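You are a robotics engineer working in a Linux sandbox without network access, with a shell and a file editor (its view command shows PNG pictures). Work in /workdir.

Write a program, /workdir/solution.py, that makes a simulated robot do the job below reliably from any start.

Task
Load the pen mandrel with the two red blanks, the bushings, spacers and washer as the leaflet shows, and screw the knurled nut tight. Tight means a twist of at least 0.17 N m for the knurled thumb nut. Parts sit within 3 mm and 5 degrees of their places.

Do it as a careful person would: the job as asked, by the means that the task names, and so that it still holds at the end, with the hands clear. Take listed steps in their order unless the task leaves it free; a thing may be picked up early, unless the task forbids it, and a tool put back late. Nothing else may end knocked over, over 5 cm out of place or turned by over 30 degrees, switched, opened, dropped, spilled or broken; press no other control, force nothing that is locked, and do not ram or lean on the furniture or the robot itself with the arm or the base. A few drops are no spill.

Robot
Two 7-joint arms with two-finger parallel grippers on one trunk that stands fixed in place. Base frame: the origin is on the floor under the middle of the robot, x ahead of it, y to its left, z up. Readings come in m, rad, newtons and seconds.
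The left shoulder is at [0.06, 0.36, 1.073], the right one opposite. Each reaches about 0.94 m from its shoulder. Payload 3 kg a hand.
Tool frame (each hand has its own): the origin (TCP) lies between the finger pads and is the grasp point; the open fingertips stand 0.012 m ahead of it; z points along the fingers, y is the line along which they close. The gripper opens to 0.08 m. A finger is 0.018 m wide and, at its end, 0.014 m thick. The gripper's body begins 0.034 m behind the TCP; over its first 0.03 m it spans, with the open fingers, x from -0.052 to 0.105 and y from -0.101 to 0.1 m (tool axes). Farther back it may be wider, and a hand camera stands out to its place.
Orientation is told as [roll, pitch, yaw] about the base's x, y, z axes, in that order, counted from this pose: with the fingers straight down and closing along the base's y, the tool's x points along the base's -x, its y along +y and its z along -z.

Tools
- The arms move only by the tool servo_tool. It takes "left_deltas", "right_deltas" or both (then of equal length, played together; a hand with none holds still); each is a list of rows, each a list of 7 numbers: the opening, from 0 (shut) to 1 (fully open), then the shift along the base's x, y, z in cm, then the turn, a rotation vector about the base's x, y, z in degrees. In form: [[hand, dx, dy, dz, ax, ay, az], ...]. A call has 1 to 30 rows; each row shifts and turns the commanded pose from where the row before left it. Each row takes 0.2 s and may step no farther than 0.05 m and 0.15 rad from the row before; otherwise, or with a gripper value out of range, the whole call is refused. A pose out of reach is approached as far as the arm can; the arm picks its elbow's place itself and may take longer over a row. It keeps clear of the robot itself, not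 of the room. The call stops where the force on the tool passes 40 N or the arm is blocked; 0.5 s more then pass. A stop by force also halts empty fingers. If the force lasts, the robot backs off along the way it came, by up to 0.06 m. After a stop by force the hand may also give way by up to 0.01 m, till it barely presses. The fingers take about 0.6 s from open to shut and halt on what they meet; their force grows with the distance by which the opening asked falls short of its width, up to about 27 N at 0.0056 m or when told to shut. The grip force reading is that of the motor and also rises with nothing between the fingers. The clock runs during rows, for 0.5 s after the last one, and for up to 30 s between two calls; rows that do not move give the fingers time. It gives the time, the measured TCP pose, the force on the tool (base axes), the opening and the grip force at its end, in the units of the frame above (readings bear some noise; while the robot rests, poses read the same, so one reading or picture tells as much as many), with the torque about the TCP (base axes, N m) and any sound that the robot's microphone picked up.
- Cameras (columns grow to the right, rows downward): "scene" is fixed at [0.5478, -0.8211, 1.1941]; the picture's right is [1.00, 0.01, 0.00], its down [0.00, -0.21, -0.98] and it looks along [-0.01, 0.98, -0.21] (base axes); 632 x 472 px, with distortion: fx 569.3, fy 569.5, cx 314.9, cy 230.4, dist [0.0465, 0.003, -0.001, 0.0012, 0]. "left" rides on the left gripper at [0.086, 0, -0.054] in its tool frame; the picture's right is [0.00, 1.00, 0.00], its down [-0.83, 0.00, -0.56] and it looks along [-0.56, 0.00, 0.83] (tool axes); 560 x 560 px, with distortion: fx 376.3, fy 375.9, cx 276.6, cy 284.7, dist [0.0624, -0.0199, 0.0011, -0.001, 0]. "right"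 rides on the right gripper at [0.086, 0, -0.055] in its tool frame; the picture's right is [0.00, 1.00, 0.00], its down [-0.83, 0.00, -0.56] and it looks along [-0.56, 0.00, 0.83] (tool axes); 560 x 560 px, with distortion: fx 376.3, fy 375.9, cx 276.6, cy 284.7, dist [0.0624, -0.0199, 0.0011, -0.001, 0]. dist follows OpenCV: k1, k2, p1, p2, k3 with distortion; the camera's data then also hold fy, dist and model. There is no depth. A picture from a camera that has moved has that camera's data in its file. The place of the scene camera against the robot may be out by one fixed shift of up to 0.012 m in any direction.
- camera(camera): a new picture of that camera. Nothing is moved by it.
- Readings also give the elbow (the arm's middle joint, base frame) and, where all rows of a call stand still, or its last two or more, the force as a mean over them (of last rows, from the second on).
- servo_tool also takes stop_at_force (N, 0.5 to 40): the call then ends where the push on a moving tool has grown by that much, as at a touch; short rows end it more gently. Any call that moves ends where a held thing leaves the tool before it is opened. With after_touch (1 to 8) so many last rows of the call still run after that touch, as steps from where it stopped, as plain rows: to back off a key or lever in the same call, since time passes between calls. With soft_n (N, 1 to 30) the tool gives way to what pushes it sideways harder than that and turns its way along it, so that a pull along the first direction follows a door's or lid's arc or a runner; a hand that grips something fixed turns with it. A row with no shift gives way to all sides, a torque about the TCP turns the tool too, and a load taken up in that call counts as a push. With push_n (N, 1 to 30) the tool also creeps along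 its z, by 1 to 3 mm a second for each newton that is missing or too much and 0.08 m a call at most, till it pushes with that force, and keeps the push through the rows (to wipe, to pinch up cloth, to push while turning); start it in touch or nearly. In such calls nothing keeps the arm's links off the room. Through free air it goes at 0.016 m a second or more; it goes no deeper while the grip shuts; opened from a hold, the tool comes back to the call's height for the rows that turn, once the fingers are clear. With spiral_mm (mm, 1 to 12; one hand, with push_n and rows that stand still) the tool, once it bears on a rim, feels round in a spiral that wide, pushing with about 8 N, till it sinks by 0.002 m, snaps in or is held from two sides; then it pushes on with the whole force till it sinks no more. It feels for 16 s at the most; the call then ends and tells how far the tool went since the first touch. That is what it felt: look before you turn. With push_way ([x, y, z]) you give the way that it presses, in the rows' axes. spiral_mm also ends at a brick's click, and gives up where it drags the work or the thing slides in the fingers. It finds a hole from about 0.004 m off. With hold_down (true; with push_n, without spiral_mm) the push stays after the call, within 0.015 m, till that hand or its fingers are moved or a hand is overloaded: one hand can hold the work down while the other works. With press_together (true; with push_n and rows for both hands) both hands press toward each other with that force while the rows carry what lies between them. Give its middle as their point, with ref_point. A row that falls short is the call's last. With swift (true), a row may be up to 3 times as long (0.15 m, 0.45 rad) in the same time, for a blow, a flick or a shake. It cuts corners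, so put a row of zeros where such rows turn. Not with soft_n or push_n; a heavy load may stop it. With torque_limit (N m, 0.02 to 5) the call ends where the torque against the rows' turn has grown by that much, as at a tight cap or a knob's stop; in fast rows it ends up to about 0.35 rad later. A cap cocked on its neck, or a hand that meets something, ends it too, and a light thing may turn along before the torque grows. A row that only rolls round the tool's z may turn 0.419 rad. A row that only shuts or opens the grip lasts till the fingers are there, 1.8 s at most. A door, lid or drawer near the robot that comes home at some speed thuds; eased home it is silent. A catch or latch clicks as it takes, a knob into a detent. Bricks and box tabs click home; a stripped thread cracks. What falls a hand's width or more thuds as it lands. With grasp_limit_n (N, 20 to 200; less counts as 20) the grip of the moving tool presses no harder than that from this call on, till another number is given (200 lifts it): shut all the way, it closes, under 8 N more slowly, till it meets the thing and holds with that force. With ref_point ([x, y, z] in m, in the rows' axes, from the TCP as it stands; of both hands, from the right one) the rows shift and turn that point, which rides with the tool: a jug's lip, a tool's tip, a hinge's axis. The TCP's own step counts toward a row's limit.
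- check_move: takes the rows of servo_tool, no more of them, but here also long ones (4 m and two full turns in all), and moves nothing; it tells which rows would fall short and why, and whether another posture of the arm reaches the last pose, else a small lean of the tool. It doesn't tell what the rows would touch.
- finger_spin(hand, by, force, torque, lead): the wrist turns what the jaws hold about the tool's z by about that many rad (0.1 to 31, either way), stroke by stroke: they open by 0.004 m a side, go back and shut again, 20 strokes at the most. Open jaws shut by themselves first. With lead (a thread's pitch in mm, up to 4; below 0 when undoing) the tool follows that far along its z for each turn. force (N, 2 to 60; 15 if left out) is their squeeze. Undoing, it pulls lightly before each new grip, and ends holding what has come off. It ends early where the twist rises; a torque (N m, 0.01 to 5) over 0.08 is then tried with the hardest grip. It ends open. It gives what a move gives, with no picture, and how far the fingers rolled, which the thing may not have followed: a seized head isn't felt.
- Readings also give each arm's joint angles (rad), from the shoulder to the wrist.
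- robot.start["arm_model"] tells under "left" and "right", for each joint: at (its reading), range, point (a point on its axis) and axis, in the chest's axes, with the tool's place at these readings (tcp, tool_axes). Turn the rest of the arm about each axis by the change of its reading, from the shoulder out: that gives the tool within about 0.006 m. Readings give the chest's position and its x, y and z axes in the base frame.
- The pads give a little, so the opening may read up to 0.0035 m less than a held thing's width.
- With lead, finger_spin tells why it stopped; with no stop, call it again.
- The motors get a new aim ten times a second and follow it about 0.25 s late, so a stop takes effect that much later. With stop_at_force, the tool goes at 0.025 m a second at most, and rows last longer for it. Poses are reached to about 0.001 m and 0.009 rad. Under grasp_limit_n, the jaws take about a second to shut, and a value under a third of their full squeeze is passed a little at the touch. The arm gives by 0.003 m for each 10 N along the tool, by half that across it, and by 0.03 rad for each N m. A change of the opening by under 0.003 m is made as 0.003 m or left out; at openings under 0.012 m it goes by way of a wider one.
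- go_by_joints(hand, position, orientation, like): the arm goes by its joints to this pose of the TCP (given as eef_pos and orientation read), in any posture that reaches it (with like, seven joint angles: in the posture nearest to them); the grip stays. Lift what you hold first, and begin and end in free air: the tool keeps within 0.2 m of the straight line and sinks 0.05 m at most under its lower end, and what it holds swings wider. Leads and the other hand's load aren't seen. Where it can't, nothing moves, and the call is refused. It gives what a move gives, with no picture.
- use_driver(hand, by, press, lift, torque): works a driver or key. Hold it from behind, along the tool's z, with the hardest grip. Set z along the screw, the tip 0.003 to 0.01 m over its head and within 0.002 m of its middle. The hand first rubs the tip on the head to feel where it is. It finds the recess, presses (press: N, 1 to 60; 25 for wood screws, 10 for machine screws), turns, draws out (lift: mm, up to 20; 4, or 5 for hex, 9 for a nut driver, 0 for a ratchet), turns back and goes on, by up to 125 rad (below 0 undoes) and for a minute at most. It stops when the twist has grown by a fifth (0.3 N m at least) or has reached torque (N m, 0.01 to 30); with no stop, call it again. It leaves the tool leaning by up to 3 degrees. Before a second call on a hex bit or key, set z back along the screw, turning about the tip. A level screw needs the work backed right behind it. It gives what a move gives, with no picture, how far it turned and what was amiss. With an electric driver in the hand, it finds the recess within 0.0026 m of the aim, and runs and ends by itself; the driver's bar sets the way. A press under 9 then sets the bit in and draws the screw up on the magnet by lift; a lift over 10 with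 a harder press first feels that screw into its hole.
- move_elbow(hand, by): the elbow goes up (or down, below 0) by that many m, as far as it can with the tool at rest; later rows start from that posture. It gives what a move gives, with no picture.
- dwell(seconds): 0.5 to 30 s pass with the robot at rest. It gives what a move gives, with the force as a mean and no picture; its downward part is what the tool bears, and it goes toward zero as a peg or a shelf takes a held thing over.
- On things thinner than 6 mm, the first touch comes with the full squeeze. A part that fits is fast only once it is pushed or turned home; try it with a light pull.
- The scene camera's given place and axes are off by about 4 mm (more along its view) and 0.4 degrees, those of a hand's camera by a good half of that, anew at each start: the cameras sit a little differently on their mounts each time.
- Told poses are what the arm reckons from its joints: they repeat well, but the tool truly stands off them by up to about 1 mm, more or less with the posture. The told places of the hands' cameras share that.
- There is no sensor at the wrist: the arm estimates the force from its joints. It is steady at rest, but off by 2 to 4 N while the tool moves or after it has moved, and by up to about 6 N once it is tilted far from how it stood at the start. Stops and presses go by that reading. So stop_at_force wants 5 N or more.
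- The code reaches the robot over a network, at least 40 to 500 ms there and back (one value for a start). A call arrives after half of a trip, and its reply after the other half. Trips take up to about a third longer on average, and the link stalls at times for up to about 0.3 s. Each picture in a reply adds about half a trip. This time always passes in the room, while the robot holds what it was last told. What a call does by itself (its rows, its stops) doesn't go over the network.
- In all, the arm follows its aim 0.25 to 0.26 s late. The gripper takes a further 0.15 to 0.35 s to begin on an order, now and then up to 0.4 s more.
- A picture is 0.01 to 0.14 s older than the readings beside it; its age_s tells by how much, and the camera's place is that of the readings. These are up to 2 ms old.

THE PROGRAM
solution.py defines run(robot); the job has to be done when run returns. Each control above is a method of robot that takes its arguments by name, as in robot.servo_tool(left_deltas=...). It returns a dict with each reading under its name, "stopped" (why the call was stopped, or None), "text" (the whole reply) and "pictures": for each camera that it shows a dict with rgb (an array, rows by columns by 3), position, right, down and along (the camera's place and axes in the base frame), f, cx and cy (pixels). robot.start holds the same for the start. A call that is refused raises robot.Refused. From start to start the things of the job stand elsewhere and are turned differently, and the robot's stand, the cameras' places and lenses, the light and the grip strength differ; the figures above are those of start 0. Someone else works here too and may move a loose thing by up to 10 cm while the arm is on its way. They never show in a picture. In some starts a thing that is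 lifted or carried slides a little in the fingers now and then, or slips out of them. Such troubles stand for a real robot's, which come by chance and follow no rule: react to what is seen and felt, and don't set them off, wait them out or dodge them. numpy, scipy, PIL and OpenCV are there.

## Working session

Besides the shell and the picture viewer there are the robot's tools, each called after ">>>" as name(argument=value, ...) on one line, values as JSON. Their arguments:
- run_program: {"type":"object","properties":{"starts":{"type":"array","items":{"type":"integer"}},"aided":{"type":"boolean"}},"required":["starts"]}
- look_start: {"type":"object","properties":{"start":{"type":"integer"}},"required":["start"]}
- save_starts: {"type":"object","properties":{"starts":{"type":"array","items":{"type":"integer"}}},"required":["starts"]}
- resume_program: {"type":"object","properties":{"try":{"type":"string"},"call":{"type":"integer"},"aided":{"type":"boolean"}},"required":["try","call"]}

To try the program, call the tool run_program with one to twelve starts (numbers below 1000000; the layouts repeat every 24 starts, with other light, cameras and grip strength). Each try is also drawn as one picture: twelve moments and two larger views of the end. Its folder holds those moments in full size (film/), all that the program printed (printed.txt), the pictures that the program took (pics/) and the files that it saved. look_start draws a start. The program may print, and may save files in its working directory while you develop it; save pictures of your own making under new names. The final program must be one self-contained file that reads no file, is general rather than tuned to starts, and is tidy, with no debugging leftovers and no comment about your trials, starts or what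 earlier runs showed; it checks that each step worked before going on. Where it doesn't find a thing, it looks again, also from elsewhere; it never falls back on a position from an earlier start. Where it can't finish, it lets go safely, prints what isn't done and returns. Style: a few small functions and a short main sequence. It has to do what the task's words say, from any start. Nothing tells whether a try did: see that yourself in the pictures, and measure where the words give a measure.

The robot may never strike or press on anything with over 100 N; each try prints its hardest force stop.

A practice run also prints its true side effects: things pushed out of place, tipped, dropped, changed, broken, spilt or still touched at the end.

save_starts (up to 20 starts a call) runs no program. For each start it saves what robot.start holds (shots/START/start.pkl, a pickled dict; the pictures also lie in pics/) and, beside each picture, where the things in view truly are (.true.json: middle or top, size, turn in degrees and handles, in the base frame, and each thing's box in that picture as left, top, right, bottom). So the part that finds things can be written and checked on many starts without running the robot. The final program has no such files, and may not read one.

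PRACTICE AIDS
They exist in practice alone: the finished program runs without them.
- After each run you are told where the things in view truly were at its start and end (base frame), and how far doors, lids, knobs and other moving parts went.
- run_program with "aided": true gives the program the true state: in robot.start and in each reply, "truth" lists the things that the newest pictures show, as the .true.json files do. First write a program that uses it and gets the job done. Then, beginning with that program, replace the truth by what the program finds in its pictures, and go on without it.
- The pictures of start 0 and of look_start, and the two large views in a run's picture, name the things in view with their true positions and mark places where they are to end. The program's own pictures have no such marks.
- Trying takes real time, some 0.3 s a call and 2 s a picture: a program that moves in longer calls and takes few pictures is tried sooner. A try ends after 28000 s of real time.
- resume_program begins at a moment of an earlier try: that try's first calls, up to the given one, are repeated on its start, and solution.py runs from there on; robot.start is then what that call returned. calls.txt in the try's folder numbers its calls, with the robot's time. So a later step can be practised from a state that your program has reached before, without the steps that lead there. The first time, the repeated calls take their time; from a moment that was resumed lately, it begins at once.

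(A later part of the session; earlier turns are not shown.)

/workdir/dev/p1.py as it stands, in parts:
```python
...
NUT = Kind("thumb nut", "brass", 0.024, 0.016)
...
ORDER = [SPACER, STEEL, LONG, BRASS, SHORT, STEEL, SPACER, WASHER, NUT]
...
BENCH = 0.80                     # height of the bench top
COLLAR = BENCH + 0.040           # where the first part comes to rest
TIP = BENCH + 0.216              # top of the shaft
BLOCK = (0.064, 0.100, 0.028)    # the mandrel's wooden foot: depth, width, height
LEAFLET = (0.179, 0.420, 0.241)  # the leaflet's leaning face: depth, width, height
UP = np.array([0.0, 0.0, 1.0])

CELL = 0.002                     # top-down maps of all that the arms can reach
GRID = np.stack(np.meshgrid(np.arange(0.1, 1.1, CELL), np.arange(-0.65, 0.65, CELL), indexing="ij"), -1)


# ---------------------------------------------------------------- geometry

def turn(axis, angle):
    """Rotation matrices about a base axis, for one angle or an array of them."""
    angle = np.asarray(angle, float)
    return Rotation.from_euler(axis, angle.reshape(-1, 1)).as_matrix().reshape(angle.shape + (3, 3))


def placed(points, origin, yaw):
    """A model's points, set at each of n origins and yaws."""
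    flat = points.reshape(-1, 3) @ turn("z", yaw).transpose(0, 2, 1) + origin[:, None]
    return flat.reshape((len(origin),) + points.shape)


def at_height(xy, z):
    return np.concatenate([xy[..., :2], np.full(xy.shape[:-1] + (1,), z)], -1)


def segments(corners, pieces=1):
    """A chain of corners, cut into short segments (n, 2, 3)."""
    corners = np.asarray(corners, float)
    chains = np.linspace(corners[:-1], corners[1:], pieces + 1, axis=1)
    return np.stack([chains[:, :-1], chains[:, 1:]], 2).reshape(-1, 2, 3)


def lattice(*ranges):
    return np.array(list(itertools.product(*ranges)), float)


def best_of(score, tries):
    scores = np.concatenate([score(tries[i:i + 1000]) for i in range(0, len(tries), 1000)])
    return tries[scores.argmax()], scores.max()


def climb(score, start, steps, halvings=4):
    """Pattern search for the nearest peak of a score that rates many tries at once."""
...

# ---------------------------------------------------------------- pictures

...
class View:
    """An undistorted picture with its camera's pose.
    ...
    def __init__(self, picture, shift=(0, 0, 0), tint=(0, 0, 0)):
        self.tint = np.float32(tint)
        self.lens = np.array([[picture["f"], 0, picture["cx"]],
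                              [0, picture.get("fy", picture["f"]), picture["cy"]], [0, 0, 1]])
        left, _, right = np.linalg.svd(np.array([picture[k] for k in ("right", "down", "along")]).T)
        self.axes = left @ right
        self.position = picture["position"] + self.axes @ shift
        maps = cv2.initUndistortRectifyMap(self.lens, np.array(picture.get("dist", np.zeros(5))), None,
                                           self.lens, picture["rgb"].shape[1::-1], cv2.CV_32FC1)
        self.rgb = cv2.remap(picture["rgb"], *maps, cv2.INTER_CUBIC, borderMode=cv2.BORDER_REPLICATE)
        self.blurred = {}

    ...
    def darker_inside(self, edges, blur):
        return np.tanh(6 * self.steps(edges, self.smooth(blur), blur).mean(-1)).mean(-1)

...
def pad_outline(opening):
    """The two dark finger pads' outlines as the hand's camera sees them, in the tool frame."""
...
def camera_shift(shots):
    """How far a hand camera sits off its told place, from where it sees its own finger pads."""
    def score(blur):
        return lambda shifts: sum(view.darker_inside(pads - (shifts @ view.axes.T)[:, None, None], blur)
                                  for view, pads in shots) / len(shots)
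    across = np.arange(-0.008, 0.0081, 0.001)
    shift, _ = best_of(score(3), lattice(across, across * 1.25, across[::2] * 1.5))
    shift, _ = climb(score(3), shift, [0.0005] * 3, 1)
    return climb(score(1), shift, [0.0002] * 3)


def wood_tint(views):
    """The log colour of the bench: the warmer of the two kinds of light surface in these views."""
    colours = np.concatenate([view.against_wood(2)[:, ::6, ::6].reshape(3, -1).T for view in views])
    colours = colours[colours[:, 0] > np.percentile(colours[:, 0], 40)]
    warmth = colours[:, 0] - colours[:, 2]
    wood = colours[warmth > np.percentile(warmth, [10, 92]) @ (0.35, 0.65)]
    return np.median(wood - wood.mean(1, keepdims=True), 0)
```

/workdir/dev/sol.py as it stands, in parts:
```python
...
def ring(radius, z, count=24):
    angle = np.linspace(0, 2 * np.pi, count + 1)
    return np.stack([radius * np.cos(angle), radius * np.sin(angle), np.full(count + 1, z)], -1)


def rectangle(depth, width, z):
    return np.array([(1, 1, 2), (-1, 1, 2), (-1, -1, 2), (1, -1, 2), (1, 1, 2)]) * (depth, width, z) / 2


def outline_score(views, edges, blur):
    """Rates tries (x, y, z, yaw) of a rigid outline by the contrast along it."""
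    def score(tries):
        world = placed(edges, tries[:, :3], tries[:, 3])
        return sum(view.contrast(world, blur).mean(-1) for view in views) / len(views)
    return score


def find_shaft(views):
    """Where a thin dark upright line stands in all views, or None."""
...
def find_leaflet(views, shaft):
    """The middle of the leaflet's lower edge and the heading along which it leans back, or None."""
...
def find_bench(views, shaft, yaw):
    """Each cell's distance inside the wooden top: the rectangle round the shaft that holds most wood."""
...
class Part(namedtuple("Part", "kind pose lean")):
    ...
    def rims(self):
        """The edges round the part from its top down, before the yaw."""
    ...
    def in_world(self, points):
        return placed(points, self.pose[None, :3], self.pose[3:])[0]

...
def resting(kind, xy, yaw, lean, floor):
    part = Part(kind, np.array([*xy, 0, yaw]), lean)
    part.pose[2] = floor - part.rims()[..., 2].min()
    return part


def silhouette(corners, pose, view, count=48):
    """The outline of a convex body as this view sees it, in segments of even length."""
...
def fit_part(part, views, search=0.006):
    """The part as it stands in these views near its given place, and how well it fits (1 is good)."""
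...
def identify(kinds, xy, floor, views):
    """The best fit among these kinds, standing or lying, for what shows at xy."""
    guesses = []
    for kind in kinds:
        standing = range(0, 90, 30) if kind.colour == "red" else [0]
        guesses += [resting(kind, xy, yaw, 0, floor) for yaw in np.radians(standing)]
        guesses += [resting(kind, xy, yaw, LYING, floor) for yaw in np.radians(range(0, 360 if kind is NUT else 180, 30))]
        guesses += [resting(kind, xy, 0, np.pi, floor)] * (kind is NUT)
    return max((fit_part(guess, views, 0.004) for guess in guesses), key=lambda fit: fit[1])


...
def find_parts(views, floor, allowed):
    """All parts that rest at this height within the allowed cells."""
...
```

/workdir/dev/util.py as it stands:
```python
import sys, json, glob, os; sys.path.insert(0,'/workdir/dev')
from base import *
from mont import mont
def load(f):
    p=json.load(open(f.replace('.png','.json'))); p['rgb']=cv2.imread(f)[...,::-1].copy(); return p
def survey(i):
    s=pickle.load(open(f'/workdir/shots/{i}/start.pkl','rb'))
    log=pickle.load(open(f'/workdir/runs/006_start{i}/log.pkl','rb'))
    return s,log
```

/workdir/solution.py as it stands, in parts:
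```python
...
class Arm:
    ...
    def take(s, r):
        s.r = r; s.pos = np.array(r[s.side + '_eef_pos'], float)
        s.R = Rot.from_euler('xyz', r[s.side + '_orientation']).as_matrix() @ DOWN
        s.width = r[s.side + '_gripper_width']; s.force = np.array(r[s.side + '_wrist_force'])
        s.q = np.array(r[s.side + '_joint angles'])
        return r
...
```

View /workdir/tmp/m.png

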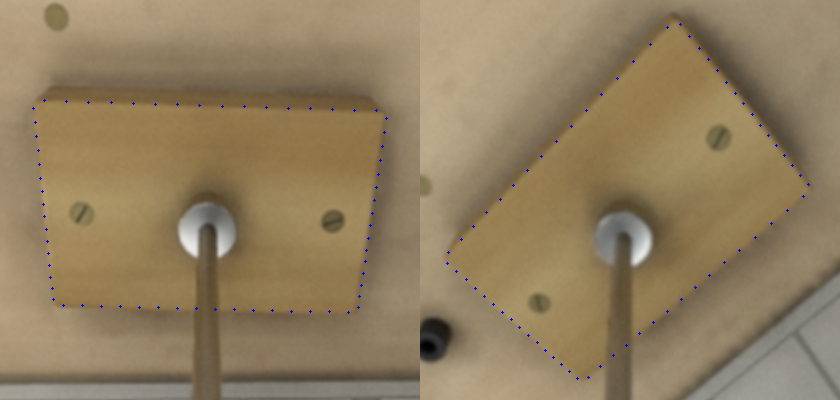

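```bash
cd /workdir; sed -i 's/BLOCK = (0.064, 0.100, 0.028)/BLOCK = (0.070, 0.110, 0.025)/' dev/p1.py
cat >> dev/p2.py <<'EOF'


def fit_tip(views, shaft):
    """The middle of the shaft's chamfered end, from close views, and how well it fits."""
    body = np.concatenate([ring(0.0021, 0), ring(0.0029, -0.0015), ring(0.0029, -0.03)])

    def score(blur):
        edges = [silhouette(body, pose, view, 96) for view in views]
        return lambda tries: sum(view.darker_inside(placed(edge, tries[:, :3], tries[:, 3]), blur)
                                 for view, edge in zip(views, edges)) / len(views)
    pose, near = np.array([*shaft, TIP, 0]), np.arange(-0.005, 0.0051, 0.001)
    pose, _ = best_of(score(3), pose + lattice(near, near, near[2:-2], [0]))
    pose, fit = climb(score(1), pose, (0.0003, 0.0003, 0.0003, 0))
    return pose[:3], fit


def fit_block(views, shaft, yaw):
    """The yaw of the mandrel's foot, given roughly."""
    edges = segments(rectangle(*BLOCK), 16)
    tries = lattice(*zip(shaft), [BENCH], yaw + np.radians(range(-90, 90)))
    pose, _ = best_of(outline_score(views, edges, 2), tries)
    return climb(outline_score(views, edges, 1.5), pose, (0.0005, 0.0005, 0.0005, 0.005), 2)[0][3]
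EOF
cat > dev/p4.py <<'EOF'


# ---------------------------------------------------------------- the arms

class Setback(Exception):
    """A step did not work; it may be tried again."""


def tool_axes(heading, tilt):
    """Fingers down and the camera looking along heading; tilt swings the fingers toward the heading."""
    return turn("z", heading) @ turn("y", np.pi - tilt)


class Arm:
    def __init__(self, robot, side):
        self.robot, self.side = robot, side
        self.shoulder = np.add(robot.start["chest position"], robot.start["arm_model"][side]["point"][0])
        self.inward = 1 if side == "right" else -1
        self.home = np.array([0.42, -0.38 * self.inward, 1.16])
        self.shift, self.tint = np.zeros(3), np.zeros(3)
        self.tip = self.tip_heading = None
        self.read(robot.start)
        self.heading, self.tilt, self.opening = robot.start[side + "_orientation"][2], 0.0, OPEN

    def read(self, reply):
        self.position = np.array(reply[self.side + "_eef_pos"])
        self.axes = Rotation.from_euler("xyz", reply[self.side + "_orientation"]).as_matrix() @ tool_axes(0, 0)
        self.width = reply[self.side + "_gripper_width"]
        self.stopped = reply["stopped"]
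        return reply

    def play(self, steps, **options):
        """Runs rows of shifts (m) and turns (rad); True if nothing stopped them."""
        rows = [[self.opening / OPEN, *(np.repeat([100, 180 / np.pi], 3) * step).tolist()] for step in steps]
        for first in range(0, len(rows), 30):
            self.read(self.robot.servo_tool(**{self.side + "_deltas": rows[first:first + 30]}, **options))
            if self.stopped:
                return False
        return True

    def try_move(self, position, heading=None, tilt=None, step=0.035, **options):
        """A straight move; True if the hand got there unhindered."""
        start = np.array([self.heading, self.tilt])
        end = np.array([self.heading if heading is None else heading, self.tilt if tilt is None else tilt])
        count = int(max(np.linalg.norm(position - self.position) / step, np.linalg.norm(end - start) / 0.11)) + 1
        angles = np.linspace(start, end, count + 1)
        axes = [self.axes] + [tool_axes(*pair) for pair in angles[1:]]
        steps = [np.append((position - self.position) / count, Rotation.from_matrix(b @ a.T).as_rotvec())
                 for a, b in zip(axes, axes[1:])]
        pieces = int(np.linalg.norm(steps[0][3:]) / 0.14) + 1
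        free = self.play([steps[0] / pieces] * pieces + steps[1:] + [np.zeros(6)], **options)
        self.heading, self.tilt = min(angles[::-1], key=lambda pair: np.linalg.norm(tool_axes(*pair) - self.axes))
        return free and np.linalg.norm(position - self.position) < 0.01

    def move(self, *where, **how):
        if not self.try_move(*where, **how):
            raise Setback(f"the {self.side} hand did not get to its aim: {self.stopped or 'out of reach'}")

    def set_opening(self, opening, **options):
        self.opening = opening
        self.play([np.zeros(6)] * 2, **options)

    def look(self):
        return View(self.robot.camera(camera=self.side)["pictures"][self.side], self.shift, self.tint)

    def bearing(self, point):
        return np.arctan2(point[1] - self.shoulder[1], point[0] - self.shoulder[0])

    def headings(self, point, yaw, period):
        """The headings, yaw plus whole periods, that the wrist's range allows at this point."""
        headings = yaw + period * np.arange(-int(10 / period), int(10 / period) + 1)
        twist = np.degrees(headings - self.bearing(point)) * self.inward
        return headings[(-100 < twist) & (twist < 185)]

    def wrist(self, position, axes):
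        """The wrist's middle, and the axes of the forearm: back along it, inward and across."""
        hub = middle = position - 0.207 * axes[:, 2]
        for _ in range(4):
            line = middle - self.shoulder
            span = min(np.linalg.norm(line), UPPER_ARM + FOREARM - 1e-6)
            bend = np.arccos(min(1, (span ** 2 + FOREARM ** 2 - UPPER_ARM ** 2) / (2 * span * FOREARM)))
            dip = bend + 0.21 - np.arcsin(line[2] / np.linalg.norm(line))
            back = -(turn("z", self.bearing(middle)) @ turn("y", dip))[:, 0]
            pin = np.cross(back, axes[:, 2])
            pin *= np.sign(pin @ np.cross(UP, line) or 1) / (np.linalg.norm(pin) + 1e-9)
            middle = hub + 0.088 * np.cross(pin, axes[:, 2])
        return middle, np.stack([back, pin * self.inward, np.cross(back, pin)], 1)

    def spare_reach(self, position, axes):
        return UPPER_ARM + FOREARM - 0.008 - np.linalg.norm(self.wrist(position, axes)[0] - self.shoulder)

    def within_reach(self, position, heading, tilt):
        """The position, drawn toward the shoulder as far as the arm's length demands."""
        while self.spare_reach(position, tool_axes(heading, tilt)) < 0:
            position = position - 0.004 * turn("z", self.bearing(position))[:, 0]
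        return position

    def rise(self, height=TRAVEL):
        """Up and out from among the things on the bench."""
        for z in (min(self.position[2] + 0.06, height), height):
            if self.position[2] < z - 0.004:
                self.move(self.within_reach(at_height(self.position, z), self.heading, self.tilt), step=0.02)

    def travel(self, position, heading, tilt):
        """Over the top of everything to a position that is at least as high."""
        self.rise(min(position[2], TRAVEL + 0.03))
        self.move(self.within_reach(position, heading, tilt), heading, tilt)

    def park(self):
        if np.linalg.norm(self.position - self.home) > 0.02:
            self.travel(self.home, 0.0, 0.0)

    def room(self, position, axes, opening, obstacles):
        """The least gap, beyond a safety margin, from hand and forearm to the bench and the obstacle points."""
        finger = opening / 2 + 0.0145
        hand = [((-0.009, -finger, -0.008), (0.009, finger, FINGERTIP), 0.001),
                ((-0.010, -finger - 0.006, -0.016), (0.010, finger + 0.006, -0.008), 0.001),
                ((-0.011, -finger - 0.012, -0.034), (0.011, finger + 0.012, -0.016), 0.001),
                ((-0.022, -0.102, -0.060), (0.022, 0.102, -0.034), 0.003),
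                ((-0.032, -0.104, -0.160), (0.032, 0.104, -0.060), 0.003),
                ((-0.052, -0.018, -0.092), (0.000, 0.018, -0.044), 0.003),
                ((0.000, -0.018, -0.110), (0.106, 0.018, -0.034), 0.003),
                ((-0.046, -0.046, -0.300), (0.046, 0.046, -0.095), 0.003)]
        forearm = [((-0.052, -0.065, -0.053), (0.052, 0.125, 0.053), 0.008),
                   ((0.000, 0.050, -0.035), (0.300, 0.115, 0.035), 0.008),
                   ((0.130, -0.060, -0.060), (0.400, 0.100, 0.060), 0.008)]
        gaps = []
        for boxes, (origin, frame) in ((hand, (position, axes)), (forearm, self.wrist(position, axes))):
            points = (obstacles - origin) @ frame
            for low, high, margin in boxes:
                middle, half = np.add(high, low) / 2, np.subtract(high, low) / 2
                outside = np.maximum(np.abs(points - middle) - half, 0)
                above_bench = origin[2] + frame[2] @ middle - np.abs(frame[2]) @ half - BENCH
                gaps.append(np.sqrt(np.einsum("ij,ij->i", outside, outside).min()) - margin if above_bench > margin else -1)
        return min(gaps)
EOF
cat > dev/p5.py <<'EOF'


# ---------------------------------------------------------------- what stands where

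class Scene:
    """The fixed things, the loose parts and what is on the shaft so far."""

    def __init__(self, arms):
        self.arms, self.parts, self.loaded, self.surveys = arms, [], [], 0
        self.shaft = self.leaflet = self.yaw = self.inside = None

    def stack_top(self):
        return COLLAR + sum(kind.length for kind in self.loaded)

    def make_way(self, arm):
        for other in self.arms:
            if other is not arm:
                other.park()

    def survey(self):
        """Pictures of the whole work place from both hands, each time from slightly other places."""
        nudge = 0.03 * np.array([np.sin(2 * self.surveys), np.sin(4.5 * self.surveys), 0])
        views = []
        for arm in self.arms:
            self.make_way(arm)
            arm.rise()
            arm.opening, shots = OPEN, []
            for x, y in ((0.45, 0.1), (0.67, 0.1), (0.67, 0.3), (0.45, 0.33)):
                arm.travel(np.array([x, -y * arm.inward, 1.15]) + nudge, 0.0, np.radians(-15))
                shots.append((arm.look(), pad_outline(arm.width) @ arm.axes.T + arm.position))
            if not self.surveys:
                arm.shift, arm.tint = camera_shift(shots), wood_tint([view for view, _ in shots])
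            views += [View(view.picture, arm.shift, arm.tint) for view, _ in shots]
        self.surveys += 1
        return views

    def explore(self):
        views = []
        for _ in range(3):
            views += self.survey()
            self.shaft = find_shaft(views)
            self.leaflet = None if self.shaft is None else find_leaflet(views, self.shaft)
            if self.leaflet is not None and self.measure_mandrel():
                self.inside = find_bench(views, self.shaft, self.leaflet[3])
                return self.list_parts(views)
        raise Setback("the mandrel and its leaflet were not found within reach")

    def measure_mandrel(self):
        """Each arm that reaches the shaft finds its tip for itself, which cancels that arm's own errors."""
        above = at_height(self.shaft, TRAVEL)
        for arm in self.arms[::-1]:
            bearing = arm.bearing(above)
            if arm.spare_reach(above + 0.015 * UP, tool_axes(bearing, 0)) < 0:
                continue
            self.make_way(arm)
            arm.travel(above, bearing - 0.9, 0.0)
            views = []
            for swing in (-0.9, -0.3, 0.3, 0.9):
                arm.move(at_height(self.shaft, TIP + 0.006), bearing + swing)
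                views.append(arm.look())
            tip, fit = fit_tip(views, self.shaft)
            if fit > 0.2:
                self.shaft, self.yaw = tip[:2], fit_block(views, tip[:2], self.leaflet[3])
                arm.tip = tip
                arm.tip_heading = min(arm.headings(tip, self.yaw, np.pi / 2), key=lambda h: abs(h - bearing))
        return self.yaw is not None

    def from_block(self, xy):
        """The level distance to the mandrel's foot; below zero on it."""
        return (np.abs((xy - self.shaft) @ turn("z", self.yaw)[:2, :2]) - np.array(BLOCK[:2]) / 2).max(-1)

    def from_leaflet(self, xy):
        back, aside = np.moveaxis((xy - self.leaflet[:2]) @ turn("z", self.leaflet[3])[:2, :2], -1, 0)
        return np.maximum(-back, np.minimum(np.abs(aside) - LEAFLET[1] / 2 - 0.005 - 0.3 * back, 0.22 - back))

    def list_parts(self, views):
        reached = np.min([np.linalg.norm(GRID - arm.shoulder[:2], axis=-1) for arm in self.arms], 0) < 0.92
        on_block = self.from_block(GRID) < 0
        found = find_parts(views, BENCH, reached & (self.inside > 0.003) & (self.from_leaflet(GRID) > 0.003) & ~on_block)
        found += find_parts(views, BENCH + BLOCK[2], on_block & (np.linalg.norm(GRID - self.shaft, axis=-1) > 0.016))
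        self.parts, wanted = [], ORDER[len(self.loaded):]
        for _, part in sorted(found, key=lambda pair: -pair[0]):
            if part.kind in wanted:
                wanted.remove(part.kind)
                self.parts.append(part)

    def obstacles(self, spared):
        """Points on everything that a hand could meet, but for the spared part."""
        depth, width, height = LEAFLET
        face = lattice(np.linspace(0, 1, 30), np.linspace(-0.5, 0.5, 42))
        sole = lattice(np.linspace(0, 0.225, 30), (-width / 2, width / 2), [0.002])
        leaflet = np.concatenate([face[:, [0, 1, 0]] * LEAFLET, sole])
        mandrel = [lattice(np.linspace(-0.5, 0.5, 12), np.linspace(-0.5, 0.5, 18), (0.5, 1)) * BLOCK]
        mandrel += [ring(0.003, z, 6) for z in np.linspace(BLOCK[2], TIP - BENCH, 25)]
        mandrel += [ring(0.014, z, 10) for z in np.linspace(BLOCK[2], self.stack_top() - BENCH, 12)]
        points = [leaflet @ turn("z", self.leaflet[3]).T + self.leaflet[:3],
                  np.concatenate(mandrel) @ turn("z", self.yaw).T + (*self.shaft, BENCH)]
        for part in self.parts:
            if part is not spared:
                points.append(part.in_world(np.linspace(part.rims()[0], part.rims()[-1], 4)).reshape(-1, 3))
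        return np.concatenate(points)


# ---------------------------------------------------------------- planning

Grip = namedtuple("Grip", "arm heading tilt merit")


def jaws_for(kind):
    return kind.width + 0.012


def grip_point(part, tilt):
    """Where the TCP goes to take a part: near its top, with the fingertips just clear of the ground."""
    heights = part.in_world(part.rims())[..., 2]
    lowest = heights.min() + 0.0018 + FINGERTIP * np.cos(tilt) + 0.009 * abs(np.sin(tilt))
    return at_height(part.pose, max(lowest, heights.max() - 0.008))


def rate(arm, position, heading, tilt, kind, obstacles):
    """The room (m, 0.012 at most) for the hand at this pose and on its way down to it; below 0 if it can't be."""
    axes = tool_axes(heading, tilt)
    if arm.spare_reach(position, axes) < 0:
        return -1
    room = 0.012
    for z in np.linspace(position[2], TRAVEL, 5)[:-1]:
        if room > 0:
            waypoint = arm.within_reach(at_height(position, z), heading, tilt)
            room = min(room, arm.room(waypoint, axes, jaws_for(kind), obstacles))
    return room


def grips(scene, part, arms, tilts):
    """The ways to take a part, best first."""
    obstacles, found = scene.obstacles(part), []
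    period = np.pi / 2 if part.kind.colour == "red" else np.radians(10)
    for arm, tilt in itertools.product(arms, tilts):
        position = grip_point(part, tilt)
        for heading in arm.headings(position, part.pose[3], period):
            room = rate(arm, position, heading, tilt, part.kind, obstacles)
            if room > 0:
                effort = abs(heading - arm.bearing(position)) + 8 * abs(tilt) + 4 * np.linalg.norm(arm.position - position)
                found.append(Grip(arm, heading, tilt, room - 0.001 * effort))
    return sorted(found, key=lambda grip: -grip.merit)


def loading_grips(scene, part):
    """Upright grips by the arms that reach the shaft."""
    return grips(scene, part, [arm for arm in scene.arms if arm.tip is not None], [0.0])


def free_places(scene, part):
    """Open places on the bench near the mandrel, best first."""
    cells, inside = GRID[::12, ::12].reshape(-1, 2), scene.inside[::12, ::12].ravel()
    gaps = [inside - 0.01, scene.from_block(cells), scene.from_leaflet(cells)]
    gaps += [np.linalg.norm(cells - other.pose[:2], axis=1) - other.kind.length / 2
             for other in scene.parts if other is not part]
    gap = np.min(gaps, 0)
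    merit = np.minimum(gap, 0.05) - 0.08 * np.linalg.norm(cells - part.pose[:2], axis=1)
    return [cells[i] for i in np.argsort(-merit) if gap[i] > 0.022 and np.linalg.norm(cells[i] - scene.shaft) < 0.33]


def plan_shift(scene, part):
    """A grip, a place and a heading that bring a part to where it can be taken upright."""
    obstacles, tried = scene.obstacles(part), set()
    for grip in grips(scene, part, scene.arms, np.radians([0, 10, -10, 20, -20, 30, 40])):
        if (grip.arm, grip.tilt) in tried:
            continue
        tried.add((grip.arm, grip.tilt))
        for xy in free_places(scene, part):
            there = resting(part.kind, xy, 0, 0, BENCH)
            position = grip_point(there, grip.tilt)
            headings = sorted(grip.arm.headings(position, grip.heading, np.pi / 6), key=lambda h: abs(h - grip.heading))
            heading = next((h for h in headings if rate(grip.arm, position, h, grip.tilt, part.kind, obstacles) > 0.004), None)
            if heading is not None and any(
                    rate(arm, grip_point(there, 0) + off, h, 0, part.kind, obstacles) > 0.006
                    for arm in scene.arms if arm.tip is not None for h in arm.headings(position, heading, np.pi / 2)
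                    for off in [0.006 * turn("z", arm.bearing(position))[:, 0]]):
                return grip, xy, heading
    raise Setback(f"no hand has room to take the {part.kind.name}")


# ---------------------------------------------------------------- handling

def pick(scene, part, grip):
    """Takes the part, looking again on the way down. Gives its middle in the tool frame."""
    arm, heading, tilt, _ = grip
    scene.make_way(arm)
    arm.rise()
    arm.opening = jaws_for(part.kind)
    arm.travel(at_height(part.pose, TRAVEL), heading, tilt)
    seen, views = part, []
    for height in (0.1, 0.045, 0.0):
        views.append(arm.look())
        seen, fit = fit_part(seen, views[-1:])
        if fit < 0.45 or np.linalg.norm(seen.pose[:2] - part.pose[:2]) > 0.008:
            raise Setback(f"the {part.kind.name} is no longer where it was")
        heading = grip.heading + seen.pose[3] - part.pose[3]
        aim = arm.within_reach(grip_point(seen, tilt) + height * UP, heading, tilt) if height else grip_point(seen, tilt)
        arm.move(aim, heading, stop_at_force=15 if height else 9)
    views.append(arm.look())
    seen, fit = fit_part(seen, views[1:], 0.0)
    held = (seen.pose[:3] - arm.position) @ arm.axes * (1, 0, 1)
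    arm.set_opening(0.0)
    if not holds(arm, part.kind):
        raise Setback(f"the fingers did not close on the {part.kind.name}")
    scene.parts = [other for other in scene.parts if other is not part]
    return held


def holds(arm, kind):
    return abs(arm.width - kind.width) < 0.002


def shift(scene, part):
    """Moves a part that no upright hand can bring to the shaft to a better place."""
    grip, xy, heading = plan_shift(scene, part)
    arm, there = grip.arm, resting(part.kind, xy, heading, 0, BENCH)
    position = there.pose[:3] - tool_axes(heading, grip.tilt) @ pick(scene, part, grip)
    arm.travel(at_height(position, TRAVEL + part.kind.length / 2), heading, grip.tilt)
    arm.move(position + 0.01 * UP, stop_at_force=15)
    arm.try_move(position, step=0.002, stop_at_force=8)
    arm.set_opening(jaws_for(part.kind))
    scene.parts.append(there)


def thread(scene, arm, kind, held):
    """Brings the held part over the shaft's tip and lowers it until the shaft is well inside it."""
    axes = tool_axes(arm.tip_heading, 0)
    touch = arm.tip + kind.length / 2 * UP - axes @ held
    depth = 0.009 if kind is NUT else min(touch[2] - TIP + 0.02, TIP - scene.stack_top() - 0.002)
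    arm.travel(touch + 0.022 * UP, arm.tip_heading, 0.0)
    for x, y in [(0, 0), (1.3, 0), (-1.3, 0), (0, 1.3), (0, -1.3), (2.6, 0), (-2.6, 0)]:
        aim = touch + axes @ (x, y, 0) / 1000
        for height in (0.010, 0.004):
            arm.move(aim + height * UP, step=0.004, stop_at_force=12)
        arm.look()
        if not holds(arm, kind):
            raise Setback(f"the {kind.name} slipped from the fingers")
        if arm.try_move(aim - 0.004 * UP, step=0.0015, stop_at_force=8):
            arm.try_move(at_height(arm.position, aim[2] - depth), step=0.001 if kind is NUT else 0.003, stop_at_force=8)
            return
    raise Setback(f"the {kind.name} did not go onto the shaft")


def load(scene, kind):
    """One try at bringing a part of this kind from the bench onto the shaft."""
    for _ in range(4):
        parts = [part for part in scene.parts if part.kind is kind]
        if not parts:
            raise Setback(f"no {kind.name} is to be seen")
        ways = [(grip, part) for part in parts for grip in loading_grips(scene, part)[:1]]
        if ways:
            break
        shift(scene, parts[0])
    else:
        raise Setback(f"the {kind.name} can't be taken upright")
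    grip, part = max(ways, key=lambda way: way[0].merit)
    arm = grip.arm
    held = pick(scene, part, grip)
    arm.look()
    thread(scene, arm, kind, held)
    if kind is NUT:
        for _ in range(6):
            reply = arm.read(arm.robot.finger_spin(hand=arm.side, by=31, lead=1.0, torque=0.3))
            if reply["stopped"]:
                break
        arm.heading = reply[arm.side + "_orientation"][2]
    arm.set_opening(jaws_for(kind))
    arm.look()
    arm.rise()


def run(robot):
    scene = Scene([Arm(robot, "right"), Arm(robot, "left")])
    try:
        scene.explore()
        for kind in ORDER:
            for attempt in range(3):
                try:
                    load(scene, kind)
                    break
                except Setback as why:
                    print(why)
                    for arm in scene.arms:
                        arm.set_opening(max(arm.opening, arm.width + 0.01) if arm.opening < OPEN else OPEN)
                    scene.list_parts(scene.survey())
            scene.loaded.append(kind)
    except Setback as why:
        print("Not done:", why)
    for arm in scene.arms:
        arm.park()
EOF
python3 - <<'EOF'
s=open('dev/p1.py').read()
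s=s.replace("        self.tint = np.float32(tint)","        self.picture, self.tint = picture, np.float32(tint)")
s=s.replace("    return climb(score(1), shift, [0.0002] * 3)","    return climb(score(1), shift, [0.0002] * 3)[0]")
s=s.replace('''UP = np.array([0.0, 0.0, 1.0])
''','''UP = np.array([0.0, 0.0, 1.0])

OPEN = 0.08                      # the gripper's full opening
FINGERTIP = 0.012                # how far the fingertips stand ahead of the TCP
UPPER_ARM, FOREARM = 0.3266, 0.3928
TRAVEL = TIP + 0.035             # a TCP this high passes over everything near the mandrel
''')
open('dev/p1.py','w').write(s)
s=open('dev/p3.py').read()
s=s.replace("key=lambda fit: fit[1])","key=lambda fit: fit[1] - 0.08 * bool(fit[0].lean))")
open('dev/p3.py','w').write(s)
EOF
cat > dev/debug.py <<'EOF'


# ================= DEV ONLY
import pickle as _pk, time as _tm
np.set_printoptions(suppress=True, linewidth=200)
_LOG = open('dbg.txt', 'w'); _S = dict(t=0, n=0, truth=None, tag='', k=0)
_PICS = open('pics.pkl', 'wb')
def _p(*a): print(f"[{_S['n']} {_S['t']}]", *a, file=_LOG, flush=True)
def _f(x):
    if isinstance(x, Part): return f"<{x.kind.name} {x.pose[:3].round(4)} {np.degrees(x.pose[3]):.1f} lean {np.degrees(x.lean):.0f}>"
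    if isinstance(x, Kind): return x.name
    if isinstance(x, Arm): return x.side
    if isinstance(x, Grip): return f"<{x.arm.side} h{np.degrees(x.heading):.0f} t{np.degrees(x.tilt):.0f} m{x.merit*1000:.1f}>"
    if isinstance(x, (Scene, View)): return ''
    if isinstance(x, (list, tuple)): return '(' + ' '.join(_f(y) for y in x).strip() + ')'
    if isinstance(x, np.ndarray): return str(x.round(4))
    if isinstance(x, (float, np.floating)): return f"{x:.3f}"
    return str(x)
def _wrap(name, tag=False, quiet=None):
    if name not in globals(): return
    f = globals()[name]
    def g(*a, **k):
        if quiet and _S.get(quiet): return f(*a, **k)
        if tag: _S['tag'] = name + ' ' + _f(a); _p('>', _S['tag'])
        _S[name] = 1
        try: r = f(*a, **k)
        except Setback as e: _p('SETBACK in', name, str(e)[:170]); raise
        finally: _S[name] = 0
        _p(' ', name, '=', _f(r)); return r
    globals()[name] = g
for _n in ('pick', 'thread', 'shift', 'tighten', 'put_down', 'square_up'): _wrap(_n, True)
for _n in ('fit_tip', 'fit_block', 'camera_shift', 'plan_shift', 'find_parts', 'in_hand', 'seated', 'twist', 'blank_turn', 'find_shaft'): _wrap(_n)
_wrap('fit_part', quiet='find_parts')
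_look = Arm.look
def _lk(self):
    v = _look(self)
    _pk.dump(dict(side=self.side, pos=self.position, axes=self.axes, width=self.width, pic=v.picture, shift=self.shift, tint=self.tint, tag=_S['tag'], truth=_S['truth'], n=_S['n'], tip=self.tip), _PICS); _PICS.flush()
    return v
Arm.look = _lk
_tmv = Arm.try_move
def _tv(self, position, *a, **k):
    r = _tmv(self, position, *a, **k)
    if not r or _S['tag'].startswith('thread'): _p('   move', self.side, r, self.position, 'err', ((self.position - position) * 1000).round(1), _S['r'][self.side + '_wrist_force'], (self.stopped or '')[:110])
    return r
Arm.try_move = _tv
class _R:
    def __init__(s, r): s._r = r; s.start = r.start; s.Refused = r.Refused
    def __getattr__(s, n):
        def call(**k):
            if n == 'finger_spin' and SKIP_SPIN: k['by'] = 0.3
            r = getattr(s._r, n)(**k); _S['n'] += 1; _S['t'] = r.get('time_s', _S['t']); _S['truth'] = r.get('truth')
            if 'time_s' in r: _S['r'] = r
            if 'heard' in r: _p('   heard', r['heard'])
            for key in r:
                if 'reach' in key: _p('   ', key, r[key])
            if n == 'finger_spin':
                _p('   spin', r[k['hand'] + '_eef_pos'], r[k['hand'] + '_orientation'], r.get('fingers rolled'), r['stopped'])
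                if SKIP_SPIN: r['stopped'] = 'skipped'
            return r
        return call
_run = run
def run(robot):
    t = _tm.time(); _run(_R(robot)); _p('END real', round(_tm.time() - t), 'cpu', round(_tm.process_time()))
EOF
cat > dev/build.sh <<'EOF'
#!/bin/bash
# build.sh [debug [skip]] [extra file]
cd /workdir; cat dev/p1.py dev/p2.py dev/p3.py dev/p4.py dev/p5.py dev/p6.py 2>/dev/null > dev/sol.py; cp dev/sol.py solution.py
if [ "$1" = debug ]; then cat dev/debug.py >> solution.py; [ "$2" = skip ] && echo "SKIP_SPIN = True" >> solution.py || echo "SKIP_SPIN = False" >> solution.py; [ -n "$3" ] && cat $3 >> solution.py; fi
python3 -m py_compile solution.py && wc -l solution.py
EOF
chmod +x dev/build.sh; dev/build.sh debug skip
cat > dev/t_plan.py <<'EOF'
import sys,time,pickle,json,types; sys.path.insert(0,'dev')
import util as U
exec(open('dev/sol.py').read())
R=pickle.load(open('tmp/fixed.pkl','rb'))
def mock(i):
    s,log=U.survey(i); sh,p,lf=R[i]; rb=types.SimpleNamespace(start=s)
    sc=Scene([Arm(rb,'right'),Arm(rb,'left')]); sc.shaft=p; sc.leaflet=lf; sc.yaw=lf[3]
    sc.inside=find_bench([View(l[4],*sh[l[0]]) for l in log],p,lf[3])
    for a in sc.arms:
        if a.spare_reach(at_height(p,TRAVEL+.015),tool_axes(0,0))>0: a.tip=at_height(p,TIP)
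    for t in json.load(open(f'shots/{i}/pics/000_scene.true.json'))['things']:
        for k in set(ORDER):
            if abs(t['size'][2]-k.length)+abs(t['size'][0]-k.width)<1e-4: sc.parts.append(resting(k,t['centre'][:2],np.radians(t['yaw'])*(k.colour=='red'),0,BENCH))
    return sc
if __name__=='__main__':
  for i in range(12):
    sc=mock(i); t0=time.time(); out=[]
    for k in ORDER:
        parts=[p for p in sc.parts if p.kind is k]
        ways=[(g,p) for p in parts for g in loading_grips(sc,p)[:1]]
        if ways:
            g,p=max(ways,key=lambda w:w[0].merit); out.append(f"{g.arm.side[0]}{np.degrees(g.heading):.0f}/{g.merit*1000:.0f}")
        else:
            p=parts[0]
            try: g,xy,h=plan_shift(sc,p)[:3]; out.append(f"[{k.name[:5]} {g.arm.side[0]}{np.degrees(g.heading):.0f} t{np.degrees(g.tilt):.0f}/{g.merit*1000:.0f} {p.pose[:2]}->{xy.round(2)}]")
            except Setback as e: out.append('FAIL')
        sc.parts=[q for q in sc.parts if q is not p]; sc.loaded.append(k)
    print(i,[a.side[0] for a in sc.arms if a.tip is not None],round(time.time()-t0),*out)
EOF
python3 dev/t_plan.py
```

```text
923 solution.py
0 ['r', 'l'] 4 [black r-10 t10/-1 [ 0.657 -0.04 ]->[ 0.75 -0.1 ]] l-30/10 r58/10 r20/10 l-50/10 l-30/10 [black r100 t20/6 [ 0.704 -0.064]->[ 0.7 -0.1]] l-10/10 r50/10
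1 ['r', 'l'] 3 r60/10 l-30/10 l-46/10 l-20/10 r21/9 l-20/10 [black l10 t-20/2 [0.624 0.037]->[ 0.65 -0.  ]] r70/4 r20/10
2 ['r', 'l'] 2 r20/10 l-30/10 l5/10 r10/10 r28/2 l-30/10 FAIL r20/-2 r40/6
3 ['l'] 4 l-130/-0 l50/2 l-36/10 [brass r20 t0/10 [ 0.764 -0.151]->[ 0.7 -0.1]] [short r75 t0/6 [ 0.741 -0.003]->[ 0.72 -0.05]] l-70/9 [black r10 t0/10 [ 0.774 -0.212]->[ 0.7 -0.1]] l10/9 [thumb r10 t0/10 [ 0.719 -0.198]->[ 0.7 -0.1]]
4 ['r', 'l'] 4 r70/9 l-30/10 l-14/10 r40/10 l0/10 [steel r30 t20/2 [ 0.618 -0.003]->[0.58 0.09]] [black r20 t20/7 [ 0.851 -0.101]->[ 0.82 -0.15]] r40/10 [thumb r180 t-20/-7 [ 0.772 -0.04 ]->[ 0.77 -0.1 ]]
5 ['r', 'l'] 3 r70/9 l-40/10 l-63/9 r30/10 l-30/10 r40/10 [black l-80 t-20/-1 [0.659 0.014]->[ 0.65 -0.05]] r20/10 r20/10
6 ['r', 'l'] 2 r10/10 l-10/10 l-80/9 r20/10 l8/10 l-30/10 r30/3 r10/10 r40/10
7 ['r', 'l'] 3 r30/10 r80/10 r81/10 l0/10 l37/10 l-20/6 [black r40 t20/-2 [0.634 0.031]->[ 0.63 -0.03]] l-20/10 r0/0
8 ['r', 'l'] 2 r-10/9 l-20/10 l10/10 r20/10 l-49/10 r20/2 [black r60 t20/4 [ 0.73  -0.019]->[ 0.72 -0.05]] r30/10 r10/10
9 ['r', 'l'] 3 r40/10 l-10/10 l11/10 r20/10 l-9/10 l-20/10 r10/10 l-40/10 r20/10
10 ['r', 'l'] 3 r10/10 l-40/10 l-85/2 r10/10 r94/9 r30/10 r40/9 l-50/10 [thumb r170 t-20/2 [ 0.675 -0.161]->[ 0.7  -0.19]]
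11 ['l'] 5 [black r20 t10/9 [ 0.839 -0.105]->[0.63 0.14]] l-150/8 l-35/10 l-20/10 l-46/9 [steel r70 t10/8 [ 0.786 -0.033]->[0.63 0.14]] [black r20 t0/10 [ 0.755 -0.062]->[0.63 0.17]] [white r60 t0/10 [ 0.718 -0.026]->[0.63 0.17]] l-20/10
```

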